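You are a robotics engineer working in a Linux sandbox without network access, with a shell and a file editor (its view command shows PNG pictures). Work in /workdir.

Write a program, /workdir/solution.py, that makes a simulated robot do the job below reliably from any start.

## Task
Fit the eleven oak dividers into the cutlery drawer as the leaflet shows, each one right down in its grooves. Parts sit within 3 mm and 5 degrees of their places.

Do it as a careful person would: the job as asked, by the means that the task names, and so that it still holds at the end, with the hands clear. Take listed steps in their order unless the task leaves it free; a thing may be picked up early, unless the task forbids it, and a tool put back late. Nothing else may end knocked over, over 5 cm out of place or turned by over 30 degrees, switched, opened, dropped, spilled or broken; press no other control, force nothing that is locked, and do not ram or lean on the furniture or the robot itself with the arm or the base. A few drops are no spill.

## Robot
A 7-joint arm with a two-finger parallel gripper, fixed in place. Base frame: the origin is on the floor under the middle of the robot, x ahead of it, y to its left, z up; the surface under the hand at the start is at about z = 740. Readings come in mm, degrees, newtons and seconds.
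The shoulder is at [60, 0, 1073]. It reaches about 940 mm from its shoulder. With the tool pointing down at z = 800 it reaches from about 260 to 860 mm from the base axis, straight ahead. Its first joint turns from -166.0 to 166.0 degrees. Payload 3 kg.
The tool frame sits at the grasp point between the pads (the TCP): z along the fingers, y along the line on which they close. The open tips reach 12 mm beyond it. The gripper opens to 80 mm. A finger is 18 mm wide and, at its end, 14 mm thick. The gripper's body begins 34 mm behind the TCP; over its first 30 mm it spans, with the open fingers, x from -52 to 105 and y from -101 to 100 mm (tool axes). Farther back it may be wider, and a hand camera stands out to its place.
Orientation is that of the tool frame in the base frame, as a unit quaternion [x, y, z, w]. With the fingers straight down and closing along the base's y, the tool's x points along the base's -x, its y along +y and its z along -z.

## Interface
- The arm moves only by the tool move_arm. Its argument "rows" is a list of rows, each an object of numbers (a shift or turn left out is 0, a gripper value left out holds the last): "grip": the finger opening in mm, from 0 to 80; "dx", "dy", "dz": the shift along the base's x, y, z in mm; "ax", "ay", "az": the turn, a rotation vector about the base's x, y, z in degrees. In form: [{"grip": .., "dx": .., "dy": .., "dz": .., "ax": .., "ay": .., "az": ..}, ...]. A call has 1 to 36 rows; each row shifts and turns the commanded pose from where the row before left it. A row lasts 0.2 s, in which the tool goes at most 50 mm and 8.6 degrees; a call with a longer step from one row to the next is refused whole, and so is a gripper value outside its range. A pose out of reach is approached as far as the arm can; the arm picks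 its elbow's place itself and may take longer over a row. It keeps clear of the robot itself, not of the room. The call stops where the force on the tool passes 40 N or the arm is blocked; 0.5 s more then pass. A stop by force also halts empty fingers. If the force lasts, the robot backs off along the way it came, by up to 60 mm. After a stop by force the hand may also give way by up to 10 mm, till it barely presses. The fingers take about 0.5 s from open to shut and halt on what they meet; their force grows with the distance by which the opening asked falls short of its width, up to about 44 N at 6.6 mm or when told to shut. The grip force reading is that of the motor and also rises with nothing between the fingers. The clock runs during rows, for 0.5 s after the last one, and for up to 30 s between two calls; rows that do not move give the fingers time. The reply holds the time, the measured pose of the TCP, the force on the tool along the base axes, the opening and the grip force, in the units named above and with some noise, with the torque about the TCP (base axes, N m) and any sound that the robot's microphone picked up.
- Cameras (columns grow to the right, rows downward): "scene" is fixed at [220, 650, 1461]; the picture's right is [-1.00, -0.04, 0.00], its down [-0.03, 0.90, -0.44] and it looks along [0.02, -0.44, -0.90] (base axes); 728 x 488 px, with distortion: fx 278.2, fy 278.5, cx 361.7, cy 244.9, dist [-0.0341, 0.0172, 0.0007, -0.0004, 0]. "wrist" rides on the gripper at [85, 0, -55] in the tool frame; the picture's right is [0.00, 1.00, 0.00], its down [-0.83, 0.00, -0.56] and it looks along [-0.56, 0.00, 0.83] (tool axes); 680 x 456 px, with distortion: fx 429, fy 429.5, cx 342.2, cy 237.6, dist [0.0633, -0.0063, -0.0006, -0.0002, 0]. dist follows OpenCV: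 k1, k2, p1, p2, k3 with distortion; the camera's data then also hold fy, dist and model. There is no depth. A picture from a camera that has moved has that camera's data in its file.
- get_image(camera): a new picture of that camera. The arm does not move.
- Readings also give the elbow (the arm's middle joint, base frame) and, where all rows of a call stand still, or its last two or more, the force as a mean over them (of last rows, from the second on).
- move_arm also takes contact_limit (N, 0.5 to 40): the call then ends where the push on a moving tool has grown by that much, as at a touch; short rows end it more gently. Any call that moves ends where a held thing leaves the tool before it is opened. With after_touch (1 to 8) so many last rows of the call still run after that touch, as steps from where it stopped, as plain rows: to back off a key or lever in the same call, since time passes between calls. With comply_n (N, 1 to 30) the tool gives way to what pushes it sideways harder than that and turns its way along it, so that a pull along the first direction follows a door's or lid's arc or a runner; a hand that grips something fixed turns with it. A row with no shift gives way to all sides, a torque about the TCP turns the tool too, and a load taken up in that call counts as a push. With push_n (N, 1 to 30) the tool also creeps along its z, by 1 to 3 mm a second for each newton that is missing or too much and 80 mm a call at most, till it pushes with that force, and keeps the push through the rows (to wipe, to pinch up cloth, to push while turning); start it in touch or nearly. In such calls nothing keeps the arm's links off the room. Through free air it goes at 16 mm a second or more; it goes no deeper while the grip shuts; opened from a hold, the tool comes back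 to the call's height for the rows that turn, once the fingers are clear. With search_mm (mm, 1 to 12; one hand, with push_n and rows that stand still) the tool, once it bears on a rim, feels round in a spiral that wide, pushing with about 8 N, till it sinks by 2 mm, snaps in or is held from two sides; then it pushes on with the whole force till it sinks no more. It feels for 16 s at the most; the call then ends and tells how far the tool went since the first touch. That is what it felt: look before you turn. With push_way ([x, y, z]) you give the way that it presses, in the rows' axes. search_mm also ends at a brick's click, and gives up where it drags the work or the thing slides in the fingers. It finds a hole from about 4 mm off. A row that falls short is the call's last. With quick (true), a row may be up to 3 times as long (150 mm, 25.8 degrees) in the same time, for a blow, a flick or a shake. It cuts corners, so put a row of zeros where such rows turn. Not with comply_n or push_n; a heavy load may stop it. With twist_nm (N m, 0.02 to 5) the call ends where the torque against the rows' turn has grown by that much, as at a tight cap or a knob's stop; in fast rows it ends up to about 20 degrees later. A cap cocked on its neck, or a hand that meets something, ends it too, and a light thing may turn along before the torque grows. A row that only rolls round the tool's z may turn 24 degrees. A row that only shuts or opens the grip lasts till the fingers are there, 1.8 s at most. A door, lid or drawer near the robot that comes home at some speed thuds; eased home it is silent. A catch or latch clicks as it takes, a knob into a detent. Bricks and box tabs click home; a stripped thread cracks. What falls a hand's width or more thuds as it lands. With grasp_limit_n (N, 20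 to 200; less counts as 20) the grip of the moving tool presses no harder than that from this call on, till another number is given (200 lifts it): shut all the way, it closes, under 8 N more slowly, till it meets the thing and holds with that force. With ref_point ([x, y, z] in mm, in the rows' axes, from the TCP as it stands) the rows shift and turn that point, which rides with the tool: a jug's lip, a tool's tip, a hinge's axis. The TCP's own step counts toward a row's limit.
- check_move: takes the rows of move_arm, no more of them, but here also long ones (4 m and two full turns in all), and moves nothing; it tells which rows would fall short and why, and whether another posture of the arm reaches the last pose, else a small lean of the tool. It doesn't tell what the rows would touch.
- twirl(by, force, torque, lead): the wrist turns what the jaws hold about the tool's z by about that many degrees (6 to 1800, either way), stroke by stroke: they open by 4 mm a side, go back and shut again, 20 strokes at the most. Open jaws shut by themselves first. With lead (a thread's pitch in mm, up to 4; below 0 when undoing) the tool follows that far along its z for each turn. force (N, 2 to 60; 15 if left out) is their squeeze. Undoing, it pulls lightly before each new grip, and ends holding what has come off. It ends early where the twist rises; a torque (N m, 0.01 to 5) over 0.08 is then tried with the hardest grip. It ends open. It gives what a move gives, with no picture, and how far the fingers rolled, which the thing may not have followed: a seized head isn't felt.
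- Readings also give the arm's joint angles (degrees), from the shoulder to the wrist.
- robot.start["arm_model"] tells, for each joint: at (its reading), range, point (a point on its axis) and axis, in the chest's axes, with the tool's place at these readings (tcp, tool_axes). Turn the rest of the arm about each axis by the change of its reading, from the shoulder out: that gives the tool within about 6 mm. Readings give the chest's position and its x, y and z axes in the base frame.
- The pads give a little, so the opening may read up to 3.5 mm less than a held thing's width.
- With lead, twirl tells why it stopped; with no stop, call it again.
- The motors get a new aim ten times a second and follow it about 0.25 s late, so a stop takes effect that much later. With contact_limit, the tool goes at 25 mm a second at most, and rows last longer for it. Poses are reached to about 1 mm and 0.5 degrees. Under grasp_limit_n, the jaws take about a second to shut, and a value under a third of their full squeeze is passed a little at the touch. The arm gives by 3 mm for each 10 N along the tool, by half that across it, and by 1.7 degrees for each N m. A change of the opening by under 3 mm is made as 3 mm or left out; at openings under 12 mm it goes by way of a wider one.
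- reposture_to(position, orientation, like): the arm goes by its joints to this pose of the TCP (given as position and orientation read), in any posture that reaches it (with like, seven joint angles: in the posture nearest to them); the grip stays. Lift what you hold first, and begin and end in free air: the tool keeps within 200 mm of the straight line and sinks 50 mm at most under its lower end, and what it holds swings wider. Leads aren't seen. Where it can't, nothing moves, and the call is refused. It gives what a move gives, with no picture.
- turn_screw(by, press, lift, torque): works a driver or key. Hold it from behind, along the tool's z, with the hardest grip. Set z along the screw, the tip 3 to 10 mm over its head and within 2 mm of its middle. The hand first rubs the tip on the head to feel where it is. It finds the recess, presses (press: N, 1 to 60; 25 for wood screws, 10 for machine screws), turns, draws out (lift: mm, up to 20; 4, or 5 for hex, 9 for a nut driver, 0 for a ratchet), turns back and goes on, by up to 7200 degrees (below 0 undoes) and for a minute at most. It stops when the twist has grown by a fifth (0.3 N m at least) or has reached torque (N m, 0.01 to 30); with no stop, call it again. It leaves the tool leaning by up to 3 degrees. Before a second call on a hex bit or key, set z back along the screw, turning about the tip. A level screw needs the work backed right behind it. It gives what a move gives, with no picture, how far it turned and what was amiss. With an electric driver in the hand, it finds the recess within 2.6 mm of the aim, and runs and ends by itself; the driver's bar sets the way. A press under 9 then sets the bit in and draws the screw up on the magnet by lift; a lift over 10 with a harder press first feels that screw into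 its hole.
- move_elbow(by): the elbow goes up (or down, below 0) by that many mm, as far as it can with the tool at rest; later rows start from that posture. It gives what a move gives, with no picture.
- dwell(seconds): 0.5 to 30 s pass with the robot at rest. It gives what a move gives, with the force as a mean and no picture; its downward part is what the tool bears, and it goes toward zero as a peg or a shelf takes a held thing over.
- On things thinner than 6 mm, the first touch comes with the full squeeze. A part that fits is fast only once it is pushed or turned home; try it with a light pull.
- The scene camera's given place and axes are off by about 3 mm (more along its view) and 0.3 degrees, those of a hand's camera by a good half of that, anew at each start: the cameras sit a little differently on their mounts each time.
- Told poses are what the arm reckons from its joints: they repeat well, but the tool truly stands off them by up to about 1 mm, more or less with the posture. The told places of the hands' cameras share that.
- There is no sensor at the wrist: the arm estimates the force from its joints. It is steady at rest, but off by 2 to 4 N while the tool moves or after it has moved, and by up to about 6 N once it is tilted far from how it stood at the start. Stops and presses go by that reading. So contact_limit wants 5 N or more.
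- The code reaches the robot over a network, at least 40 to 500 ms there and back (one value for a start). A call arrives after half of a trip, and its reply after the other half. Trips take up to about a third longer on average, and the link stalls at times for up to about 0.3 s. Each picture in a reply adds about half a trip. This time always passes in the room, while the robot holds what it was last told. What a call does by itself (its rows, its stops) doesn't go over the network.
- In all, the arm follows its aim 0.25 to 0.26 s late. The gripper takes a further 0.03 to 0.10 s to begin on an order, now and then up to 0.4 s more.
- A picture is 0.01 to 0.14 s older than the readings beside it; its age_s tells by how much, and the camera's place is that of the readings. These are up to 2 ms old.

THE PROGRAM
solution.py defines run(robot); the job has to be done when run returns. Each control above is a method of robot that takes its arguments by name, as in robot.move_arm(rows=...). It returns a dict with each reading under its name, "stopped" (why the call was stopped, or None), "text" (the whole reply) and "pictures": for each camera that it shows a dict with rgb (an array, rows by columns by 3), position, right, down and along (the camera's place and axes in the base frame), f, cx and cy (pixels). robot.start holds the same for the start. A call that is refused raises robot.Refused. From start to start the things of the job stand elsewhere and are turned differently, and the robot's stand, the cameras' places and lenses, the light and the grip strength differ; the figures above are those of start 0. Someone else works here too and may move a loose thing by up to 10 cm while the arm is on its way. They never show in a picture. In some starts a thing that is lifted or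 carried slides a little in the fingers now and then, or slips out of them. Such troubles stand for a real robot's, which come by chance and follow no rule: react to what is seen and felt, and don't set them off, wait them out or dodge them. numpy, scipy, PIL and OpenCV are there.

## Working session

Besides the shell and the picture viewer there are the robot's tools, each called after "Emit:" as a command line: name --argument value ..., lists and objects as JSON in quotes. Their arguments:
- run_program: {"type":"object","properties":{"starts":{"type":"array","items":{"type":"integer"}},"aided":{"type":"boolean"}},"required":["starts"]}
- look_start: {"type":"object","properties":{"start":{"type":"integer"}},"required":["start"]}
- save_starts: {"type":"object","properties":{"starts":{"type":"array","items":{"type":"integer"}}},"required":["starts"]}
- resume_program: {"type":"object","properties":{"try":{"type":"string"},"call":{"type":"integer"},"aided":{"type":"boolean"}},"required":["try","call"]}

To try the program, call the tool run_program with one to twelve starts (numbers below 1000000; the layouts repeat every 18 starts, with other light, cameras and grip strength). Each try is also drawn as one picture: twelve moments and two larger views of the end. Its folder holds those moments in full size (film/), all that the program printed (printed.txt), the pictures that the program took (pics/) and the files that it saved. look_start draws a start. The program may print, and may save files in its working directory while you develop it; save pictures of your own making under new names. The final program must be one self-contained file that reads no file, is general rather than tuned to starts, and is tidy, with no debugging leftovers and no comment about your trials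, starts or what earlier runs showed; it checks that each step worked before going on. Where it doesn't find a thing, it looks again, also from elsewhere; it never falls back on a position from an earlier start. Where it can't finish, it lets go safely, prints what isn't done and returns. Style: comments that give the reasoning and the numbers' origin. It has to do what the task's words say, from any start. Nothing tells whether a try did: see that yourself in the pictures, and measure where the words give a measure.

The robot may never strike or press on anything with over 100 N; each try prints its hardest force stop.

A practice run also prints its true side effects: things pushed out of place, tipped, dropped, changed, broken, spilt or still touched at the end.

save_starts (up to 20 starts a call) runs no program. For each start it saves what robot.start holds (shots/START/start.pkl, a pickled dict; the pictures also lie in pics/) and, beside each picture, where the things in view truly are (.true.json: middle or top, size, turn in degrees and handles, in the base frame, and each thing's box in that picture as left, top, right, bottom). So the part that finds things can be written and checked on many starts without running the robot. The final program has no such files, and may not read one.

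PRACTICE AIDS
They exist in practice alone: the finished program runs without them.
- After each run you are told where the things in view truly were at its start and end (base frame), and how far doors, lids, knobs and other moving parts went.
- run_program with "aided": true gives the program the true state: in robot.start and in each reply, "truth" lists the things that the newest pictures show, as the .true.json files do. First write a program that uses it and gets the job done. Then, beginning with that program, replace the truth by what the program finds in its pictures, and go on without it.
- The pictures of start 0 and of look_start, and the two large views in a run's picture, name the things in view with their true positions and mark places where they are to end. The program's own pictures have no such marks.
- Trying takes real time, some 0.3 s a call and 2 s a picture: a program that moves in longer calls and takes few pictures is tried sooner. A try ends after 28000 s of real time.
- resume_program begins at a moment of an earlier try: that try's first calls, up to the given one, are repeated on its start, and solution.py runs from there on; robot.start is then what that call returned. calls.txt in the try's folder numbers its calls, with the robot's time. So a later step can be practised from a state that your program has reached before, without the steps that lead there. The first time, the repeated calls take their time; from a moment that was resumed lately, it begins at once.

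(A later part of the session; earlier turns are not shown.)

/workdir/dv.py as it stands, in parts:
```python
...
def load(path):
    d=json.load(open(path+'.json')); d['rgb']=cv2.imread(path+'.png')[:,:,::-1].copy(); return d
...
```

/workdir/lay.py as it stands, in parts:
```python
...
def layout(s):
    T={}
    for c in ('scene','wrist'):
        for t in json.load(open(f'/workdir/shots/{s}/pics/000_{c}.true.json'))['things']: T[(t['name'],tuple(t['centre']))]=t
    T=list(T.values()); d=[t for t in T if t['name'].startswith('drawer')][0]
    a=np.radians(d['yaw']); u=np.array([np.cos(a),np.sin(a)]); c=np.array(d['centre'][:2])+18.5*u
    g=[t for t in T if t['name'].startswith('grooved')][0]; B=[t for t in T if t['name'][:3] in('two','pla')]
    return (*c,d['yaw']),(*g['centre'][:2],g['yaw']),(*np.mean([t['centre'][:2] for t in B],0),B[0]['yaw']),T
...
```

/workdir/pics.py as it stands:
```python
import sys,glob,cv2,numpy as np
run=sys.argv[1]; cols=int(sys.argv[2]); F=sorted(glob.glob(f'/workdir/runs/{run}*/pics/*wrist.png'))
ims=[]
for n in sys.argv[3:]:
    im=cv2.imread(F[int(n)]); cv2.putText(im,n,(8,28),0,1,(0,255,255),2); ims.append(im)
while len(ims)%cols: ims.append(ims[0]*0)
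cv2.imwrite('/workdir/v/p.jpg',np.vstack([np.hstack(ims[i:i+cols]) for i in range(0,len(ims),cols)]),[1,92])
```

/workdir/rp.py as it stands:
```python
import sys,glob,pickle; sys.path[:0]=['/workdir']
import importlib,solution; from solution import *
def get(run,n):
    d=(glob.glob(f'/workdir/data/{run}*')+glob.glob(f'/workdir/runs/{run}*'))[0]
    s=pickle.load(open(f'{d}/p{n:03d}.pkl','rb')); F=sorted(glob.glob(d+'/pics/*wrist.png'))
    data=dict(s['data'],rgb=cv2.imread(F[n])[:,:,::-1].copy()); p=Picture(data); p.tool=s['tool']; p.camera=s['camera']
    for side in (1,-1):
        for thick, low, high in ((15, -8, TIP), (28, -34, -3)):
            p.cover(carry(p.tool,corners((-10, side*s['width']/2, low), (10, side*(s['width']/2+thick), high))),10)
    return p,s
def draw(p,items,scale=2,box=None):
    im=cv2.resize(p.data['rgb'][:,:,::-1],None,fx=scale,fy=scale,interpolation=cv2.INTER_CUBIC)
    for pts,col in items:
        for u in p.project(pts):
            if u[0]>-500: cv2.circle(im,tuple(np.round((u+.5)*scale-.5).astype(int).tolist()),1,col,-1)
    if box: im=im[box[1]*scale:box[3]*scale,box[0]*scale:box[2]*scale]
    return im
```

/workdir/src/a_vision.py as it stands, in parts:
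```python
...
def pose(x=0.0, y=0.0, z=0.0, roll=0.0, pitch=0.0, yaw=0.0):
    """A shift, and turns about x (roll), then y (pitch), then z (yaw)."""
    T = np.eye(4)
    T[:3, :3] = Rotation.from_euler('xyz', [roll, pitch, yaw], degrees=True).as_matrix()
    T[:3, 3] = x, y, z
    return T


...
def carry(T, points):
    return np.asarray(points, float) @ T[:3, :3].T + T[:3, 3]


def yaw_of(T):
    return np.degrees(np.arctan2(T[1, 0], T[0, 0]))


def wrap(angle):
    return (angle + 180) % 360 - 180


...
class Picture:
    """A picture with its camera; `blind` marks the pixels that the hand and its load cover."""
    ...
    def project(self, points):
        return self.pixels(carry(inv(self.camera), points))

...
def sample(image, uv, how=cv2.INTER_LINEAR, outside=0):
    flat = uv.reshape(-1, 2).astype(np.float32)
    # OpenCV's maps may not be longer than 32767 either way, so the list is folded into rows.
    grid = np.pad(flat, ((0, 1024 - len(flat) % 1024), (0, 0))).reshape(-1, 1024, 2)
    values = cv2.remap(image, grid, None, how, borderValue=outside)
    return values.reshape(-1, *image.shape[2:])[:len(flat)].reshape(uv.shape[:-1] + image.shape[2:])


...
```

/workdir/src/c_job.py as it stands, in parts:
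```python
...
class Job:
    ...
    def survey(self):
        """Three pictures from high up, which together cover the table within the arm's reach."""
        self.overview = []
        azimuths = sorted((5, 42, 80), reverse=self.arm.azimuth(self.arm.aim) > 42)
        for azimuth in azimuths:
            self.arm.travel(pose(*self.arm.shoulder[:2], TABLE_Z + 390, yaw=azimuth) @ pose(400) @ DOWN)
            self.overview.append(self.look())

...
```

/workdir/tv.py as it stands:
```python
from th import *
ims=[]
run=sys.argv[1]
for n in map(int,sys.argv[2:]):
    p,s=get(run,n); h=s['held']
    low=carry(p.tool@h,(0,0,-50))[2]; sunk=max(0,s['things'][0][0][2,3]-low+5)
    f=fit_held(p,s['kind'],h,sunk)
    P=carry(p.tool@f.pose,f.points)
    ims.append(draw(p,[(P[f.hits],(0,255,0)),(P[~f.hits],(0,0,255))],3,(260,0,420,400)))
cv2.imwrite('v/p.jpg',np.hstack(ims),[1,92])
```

```bash
cd /workdir; awk '/== two/{c++} c==2' runs/013_start7/log.txt | grep -E "PIC|  at |held|press|prior" | cut -c1-150; grep -B1 "held 0.00" runs/013_start15/log.txt | grep PIC | awk '{printf "%s ", $2}'; echo;  grep -B1 "held 0.00" runs/013_start7/log.txt | grep PIC | awk '{printf "%s ", $2}'
```

```text
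  PIC 39 dtool [0.03 0.19 0.07 0.04 -0.12 0.11]
  PIC 40 dtool [0.01 -0.07 -0.08 0.02 -0.11 0.11]
 prior [-9.46 -0.05 -3.77 0.13 0.06 -0.04]
  PIC 41 dtool [-0.11 -0.10 -0.11 0.06 -0.07 0.13]
  held 0.00 [-0.27 -0.25 1.21 -0.43 0.13 -0.20] sup (0.80 80) (1.00 5) (0.78 90)
  PIC 42 dtool [-0.05 0.39 0.08 0.06 -0.06 0.12]
  held 0.00 [-0.69 -0.22 2.02 -0.71 -1.42 -0.19] sup (0.82 80) (0.00 5) (0.81 90)
   at above along -1.35 across [-1.61 -3.55] depth [-3.79 -9.43] F [-0.46 0.87 -0.80] M [-0.06 -0.01 0.01]
   at dip along -1.47 across [-0.98 -3.04] depth [2.96 -2.71] F [-0.36 1.31 1.10] M [0.08 -0.00 0.02]
   at along along 0.27 across [-1.32 -3.44] depth [3.20 -2.78] F [-5.10 2.26 0.90] M [0.12 0.16 -0.11]
   at level along 1.91 across [-2.57 -2.58] depth [0.13 2.08] F [2.10 1.52 5.40] M [0.03 -0.17 -0.06]
   at across along 0.88 across [0.33 1.62] depth [2.33 5.69] F [-2.34 -3.12 0.50] M [0.04 0.01 -0.10]
   at upright along 0.41 across [1.06 1.20] depth [4.54 7.54] F [-0.79 -2.44 0.50] M [-0.46 0.26 -0.18]
   at in along 0.34 across [1.00 0.69] depth [13.72 14.69] F [1.98 0.09 1.70] M [-0.31 0.13 0.15]
  PIC 43 dtool [0.04 -0.09 0.03 0.08 -0.01 0.13]
  held 18.72 [0.25 0.08 -0.03 -0.04 -1.05 0.05] sup (0.99 82) (0.00 0) (0.90 58)
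   at down along -0.58 across [0.63 0.90] depth [22.20 21.51] F [-0.73 -0.44 1.00] M [-0.15 -0.02 0.17]
   at down along -0.45 across [0.51 0.36] depth [28.94 28.36] F [-0.71 0.56 0.70] M [-0.08 0.04 0.06]
   at down along -0.33 across [0.67 0.51] depth [46.14 45.56] F [0.12 0.16 1.20] M [-0.00 -0.08 0.11]
   at down along -0.51 across [-0.00 0.27] depth [48.64 47.43] F [-0.97 1.03 4.10] M [-0.01 0.31 0.00]
   at wiggled along 0.06 across [0.12 0.40] depth [48.51 47.60] F [0.78 0.66 3.60] M [-0.13 0.21 -0.04]
   at down along -0.29 across [0.23 0.50] depth [48.69 47.58] F [-0.81 0.26 -0.40] M [-0.17 0.04 -0.02]
   at wiggled along -0.24 across [0.17 0.44] depth [48.74 47.53] F [-0.61 1.00 1.30] M [-0.16 0.13 -0.03]
   at down along -0.26 across [-0.05 0.22] depth [48.69 47.58] F [-0.99 1.81 2.30] M [-0.24 -0.25 -0.01]
   at wiggled along -0.02 across [0.12 0.40] depth [48.74 47.53] F [-1.37 -0.44 -0.90] M [-0.03 0.08 -0.06]
 press 0.05 [-2.30 -0.70 8.80]
13 17 21 26 31 38 43 48 52 57 62 63 64 65 66 
13 17 21 26 31 36 41 42 46 51 56 61 
```

```bash
cd /workdir; python pics.py 013_start15 3 38 43 48 57 62 63 && cp v/p.jpg v/p1.jpg; python pics.py 013_start7 3 36 41 46 51 56 61; python -c "
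import cv2,numpy as np
cv2.imwrite('v/p.jpg',np.vstack([cv2.imread('v/p1.jpg'),cv2.imread('v/p.jpg')]),[1,90])"
```

```text
(no output)
```

View /workdir/v/p.jpg

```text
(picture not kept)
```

```bash
cd /workdir; python tv.py 013_start7 36 41 42 61; cp v/p.jpg v/p1.jpg;  python tv.py 013_start15 38 43; cp v/p.jpg v/p2.jpg; grep -B1 "held 0.00" runs/013_start9/log.txt | grep PIC | awk '{printf "%s ", $2}'
```

```text
15 19 23 28 30 35 40 44 48 52 57 62 63 
```

View /workdir/v/p1.jpg

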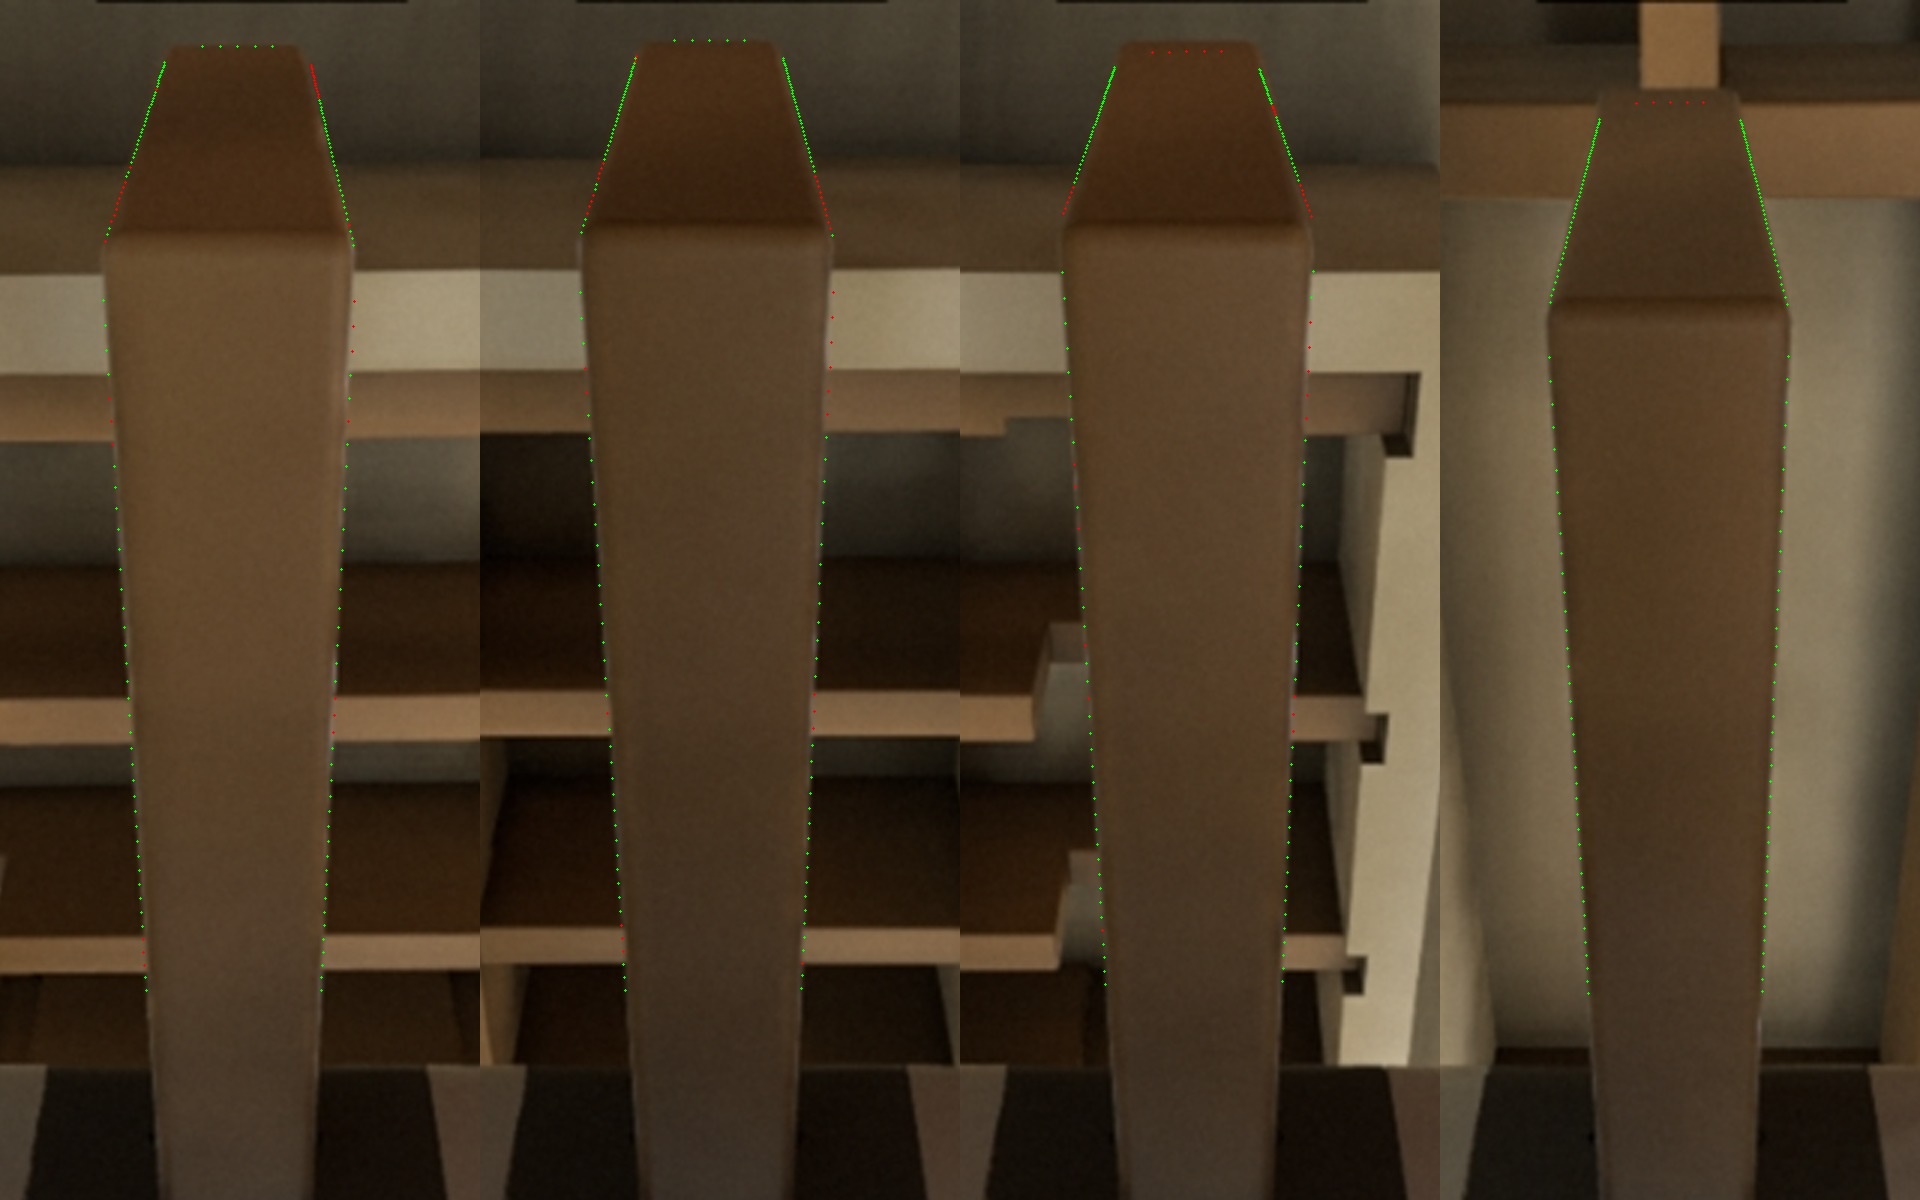

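```bash
cd /workdir; python tv.py 013_start9 28 35 57 62; grep -E "PIC|held" runs/013_start3/log.txt | tail -8 | cut -c1-120
```

```text
  PIC 14 dtool [-0.41 -0.01 -0.29 -0.02 -0.05 0.04]
  PIC 15 dtool [-0.16 0.02 0.05 -0.01 -0.06 0.07]
  held 0.00 [-0.47 -0.55 -3.50 0.44 -0.58 0.17] sup (0.88 88) (1.00 7) (0.81 90)
  PIC 16 dtool [0.21 0.25 0.03 -0.07 0.03 0.04]
  held 16.30 [0.81 -0.75 0.03 -1.55 9.69 -0.79] sup (0.72 76) (0.00 0) (0.58 62)
  PIC 17 dtool [-0.08 0.36 0.15 -0.09 -0.02 0.07]
  PIC 18 dtool [-0.05 -0.29 -0.09 0.02 0.01 0.01]
  mv 26 e [-110.07 132.09 0.35 0.37 -0.09 3.62] F [-0.90 -1.00 -0.30] M (0.13 -0.24 -0.04) w 0.00 j7 -24.30 t 134.80 sto
```

View /workdir/v/p.jpg

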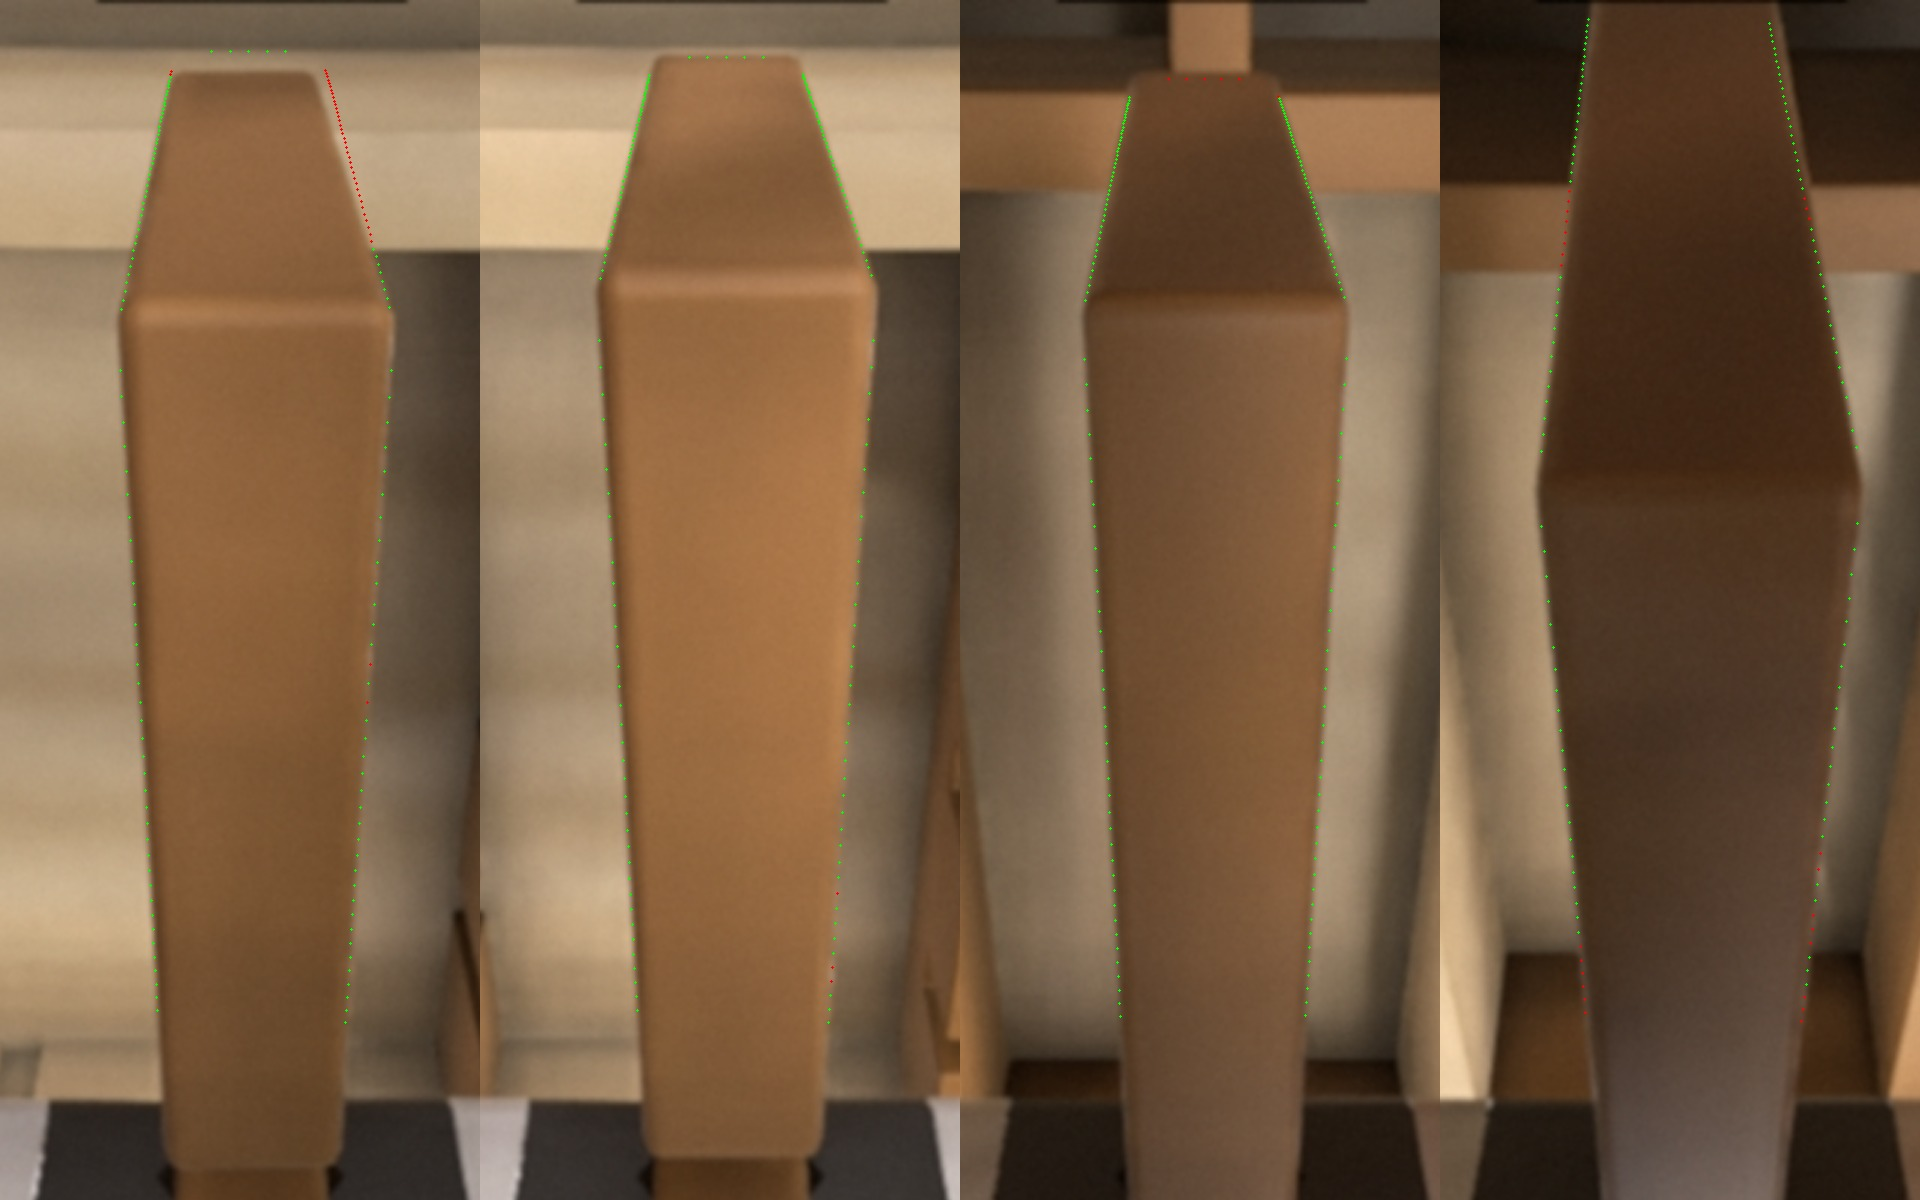

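```bash
cd /workdir; cat lay.py; ls shots/0 shots/0/pics; python -c "
import json;d=json.load(open('shots/3/pics/000_scene.true.json'));print(json.dumps(d)[:1500])"; python -c "
import pickle;d=pickle.load(open('shots/3/start.pkl','rb'));print(d['arm_model'], d['joint angles'], d['chest position'])"
```

```text
import json, numpy as np
def layout(s):
    T={}
    for c in ('scene','wrist'):
        for t in json.load(open(f'/workdir/shots/{s}/pics/000_{c}.true.json'))['things']: T[(t['name'],tuple(t['centre']))]=t
    T=list(T.values()); d=[t for t in T if t['name'].startswith('drawer')][0]
    a=np.radians(d['yaw']); u=np.array([np.cos(a),np.sin(a)]); c=np.array(d['centre'][:2])+18.5*u
    g=[t for t in T if t['name'].startswith('grooved')][0]; B=[t for t in T if t['name'][:3] in('two','pla')]
    return (*c,d['yaw']),(*g['centre'][:2],g['yaw']),(*np.mean([t['centre'][:2] for t in B],0),B[0]['yaw']),T
if __name__=='__main__':
  for s in range(18):
    D,A,B,T=layout(s); a=np.radians(D[2]); R=np.array([[np.cos(a),np.sin(a)],[-np.sin(a),np.cos(a)]])
    o=[]
    for t in T:
        if 'divider' in t['name'] or 'liner' in t['name']:
            q=R@(np.array(t['centre'][:2])-D[:2])
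            if -242-125<q[0]<0: o.append((t['name'][:5],round(-242-q[0]),round(q[1]),round((t['yaw']-D[2])%180-90)))
    print(s,sorted(o,key=lambda x:x[1]))
shots/0:
pics
start.pkl

shots/0/pics:
000_scene.json
000_scene.png
000_scene.true.json
000_wrist.json
000_wrist.png
000_wrist.true.json
{"time_s": 0.0, "things": [{"name": "drawer carcass", "centre": [474.0, 261.0, 792.0], "size": [484.0, 276.0, 105.0], "yaw": -38.0, "tilt": 0, "foot_top_z": [740.0, 845.0], "box": [385, 153, 627, 375]}, {"name": "end liner", "centre": [218.0, 598.0, 771.0], "size": [221.0, 12.0, 50.0], "yaw": 64.0, "tilt": 0, "foot_top_z": [746.0, 796.0], "box": [268, 297, 379, 384]}, {"name": "end liner", "centre": [307.0, 555.0, 771.0], "size": [221.0, 12.0, 50.0], "yaw": 64.0, "tilt": 0, "foot_top_z": [746.0, 796.0], "box": [306, 257, 411, 335]}, {"name": "grooved divider", "centre": [247.0, 583.0, 771.0], "size": [221.0, 12.0, 50.0], "yaw": 64.0, "tilt": 0, "foot_top_z": [746.0, 796.0], "box": [281, 283, 391, 367]}, {"name": "three-slot divider", "centre": [188.0, 612.0, 771.0], "size": [221.0, 10.0, 50.0], "yaw": 64.0, "tilt": 0, "foot_top_z": [746.0, 796.0], "box": [255, 311, 367, 401]}, {"name": "three-slot divider", "centre": [277.0, 569.0, 771.0], "size": [221.0, 10.0, 50.0], "yaw": 64.0, "tilt": 0, "foot_top_z": [746.0, 796.0], "box": [294, 270, 400, 350]}, {"name": "two-slot divider", "centre": [792.0, 143.0, 771.0], "size": [163.0, 10.0, 50.0], "yaw": 30.0, "tilt": 0, "foot_top_z": [746.0, 796.0], "box": [519, 141, 570, 169]}, {"name": "two-slot divider", "centre": [825.0, 85.0, 771.0], "size": [163.0, 10.0, 50.0], "yaw": 30.0, "tilt": 0, "foot_top_z": [746.0, 796.0], "box": [568, 143, 592, 162]}, {"name": "two-slot divider", "centre": [858.0, 28.0, 771.0], "size": [163.0, 10.0, 5
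{'at': [52.75, -3.25, 0.15, 125.27, -0.14, 58.02, 52.82], 'range': [[-164.0, 164.0], [-99.0, 99.0], [-164.0, 164.0], [6.0, 174.0], [-164.0, 164.0], [-33.0, 179.0], [-209.0, 119.0]], 'point': [[60.0, 0.0, 0.0], [60.0, 0.0, 0.0], [49.2, -14.3, 315.5], [98.8, 51.4, 320.2], [321.6, 346.0, 186.5], [321.6, 346.0, 186.5], [374.8, 416.0, 79.4]], 'axis': [[0.0, 0.0, 1.0], [-0.796, 0.6053, 0.0], [-0.0343, -0.0452, 0.9984], [-0.7976, 0.6032, -0.0001], [0.5115, 0.6762, -0.5303], [-0.7984, 0.6022, -0.0023], [0.0014, -0.0019, -1.0]], 'slides': [False, False, False, False, False, False, False], 'tcp': [374.9, 415.8, -20.6], 'tool_axes': [[-1.0, -0.0027, -0.0014], [-0.0027, 1.0, -0.0019], [0.0014, -0.0019, -1.0]]} [52.7, -3.3, 0.1, 125.3, -0.1, 58.0, 52.8] [-0.1, -0.1, 1073.1]
```

```bash
cd /workdir; cat > t3.py <<'EOF'
from rp import *
from lay import layout
ims=[]
for s in range(18):
    D,A,B,T=layout(s)
    az=lambda x,y: np.degrees(np.arctan2(y,x-60))
    # stand +y (grooved side) from the board order
    L=[t for t in T if t['name']=='end liner']; g=[t for t in T if t['name'].startswith('grooved')][0]
    far=max(L,key=lambda t:np.hypot(*np.subtract(t['centre'],g['centre'])[:2]))
    y=np.subtract(g['centre'],far['centre'])[:2]; yaw=np.degrees(np.arctan2(y[1],y[0]))-90
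    head=yaw+180*(abs(wrap(yaw-az(*A[:2])))>90)
    out=[]
    for x in (-203.6,203.6):
        P=pose(D[0],D[1],0,yaw=D[2])@pose(x,0,0,yaw=90*np.sign(x)); h=yaw_of(P)+head-yaw
        tcp=carry(pose(*P[:3,3],yaw=h),(-41,0,0)); out.append(round(wrap(az(*tcp[:2])-h+45)-45))
    print(s,'drawer',np.round(D),'A',np.round(A),'B',np.round(B),'pick j7',round(wrap(az(*A[:2])-head)),'liners j7',out)
    st=pickle.load(open(f'shots/{s}/start.pkl','rb')); p=Picture(st['pictures']['scene'])
    ax=np.arange(-100,1100,3.5); ay=np.arange(1000,-300,-3.5)
    G=np.stack([*np.meshgrid(ax,ay),np.full((len(ay),len(ax)),740.)],-1)
    im=sample(p.data['rgb'],p.project(G))[:,:,::-1].copy(); cv2.putText(im,str(s),(5,22),0,.8,(0,255,255),2)
    cv2.circle(im,(int(160/3.5),int(1000/3.5)),5,(0,0,255),-1); ims.append(im)
cv2.imwrite('v/p.jpg',np.vstack([np.hstack(ims[i:i+6]) for i in range(0,18,6)]),[1,92])
EOF
python t3.py
```

```text
0 drawer [465. 423. -43.] A [191. 702.  46.] B [684.  99.  63.] pick j7 34 liners j7 [-163, -21]
1 drawer [532. 306. -44.] A [276. 638.  41.] B [785.  -6.  14.] pick j7 31 liners j7 [-173, -33]
2 drawer [434. 351. -43.] A [202. 683.  41.] B [774. 157.  45.] pick j7 37 liners j7 [-163, -27]
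3 drawer [489. 250. -38.] A [247. 583.  64.] B [833.  71.  30.] pick j7 7 liners j7 [-178, -43]
4 drawer [372. 348. -46.] A [ 79. 643.  34.] B [638. 103.  38.] pick j7 54 liners j7 [-155, -22]
5 drawer [530. 430. -46.] A [219. 719.  64.] B [758. 156.  50.] pick j7 14 liners j7 [-165, -20]
6 drawer [460. 276. -45.] A [203. 567.  50.] B [783.  76.  67.] pick j7 27 liners j7 [-167, -34]
7 drawer [415. 408. -38.] A [140. 705.  31.] B [677. 124.  66.] pick j7 53 liners j7 [-163, -25]
8 drawer [405. 398. -46.] A [109. 685.  59.] B [718. 197.  49.] pick j7 27 liners j7 [-156, -18]
9 drawer [460. 251. -48.] A [229. 579.  33.] B [826. 114.  54.] pick j7 41 liners j7 [-166, -34]
10 drawer [451. 485. 142.] A [252. 773.  41.] B [682. 134.  38.] pick j7 35 liners j7 [-20, -164]
11 drawer [306. 429. -37.] A [ 89. 787.  43.] B [672. 261.   9.] pick j7 45 liners j7 [-153, -18]
12 drawer [488. 402. -47.] A [206. 714.  44.] B [718.  67.  61.] pick j7 34 liners j7 [-162, -20]
13 drawer [427. 459. -45.] A [ 97. 740.  30.] B [690. 188.  24.] pick j7 57 liners j7 [-157, -14]
14 drawer [378. 331. 140.] A [ 90. 597.  15.] B [776. 146.  35.] pick j7 73 liners j7 [-29, -161]
15 drawer [407. 367. 131.] A [176. 623.  30.] B [781. 172.  75.] pick j7 49 liners j7 [-18, -155]
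16 drawer [483. 486. -42.] A [212. 762.  53.] B [810. 261.  12.] pick j7 26 liners j7 [-163, -18]
17 drawer [412. 471. -37.] A [103. 739.  50.] B [638. 154.  10.] pick j7 36 liners j7 [-162, -20]
```

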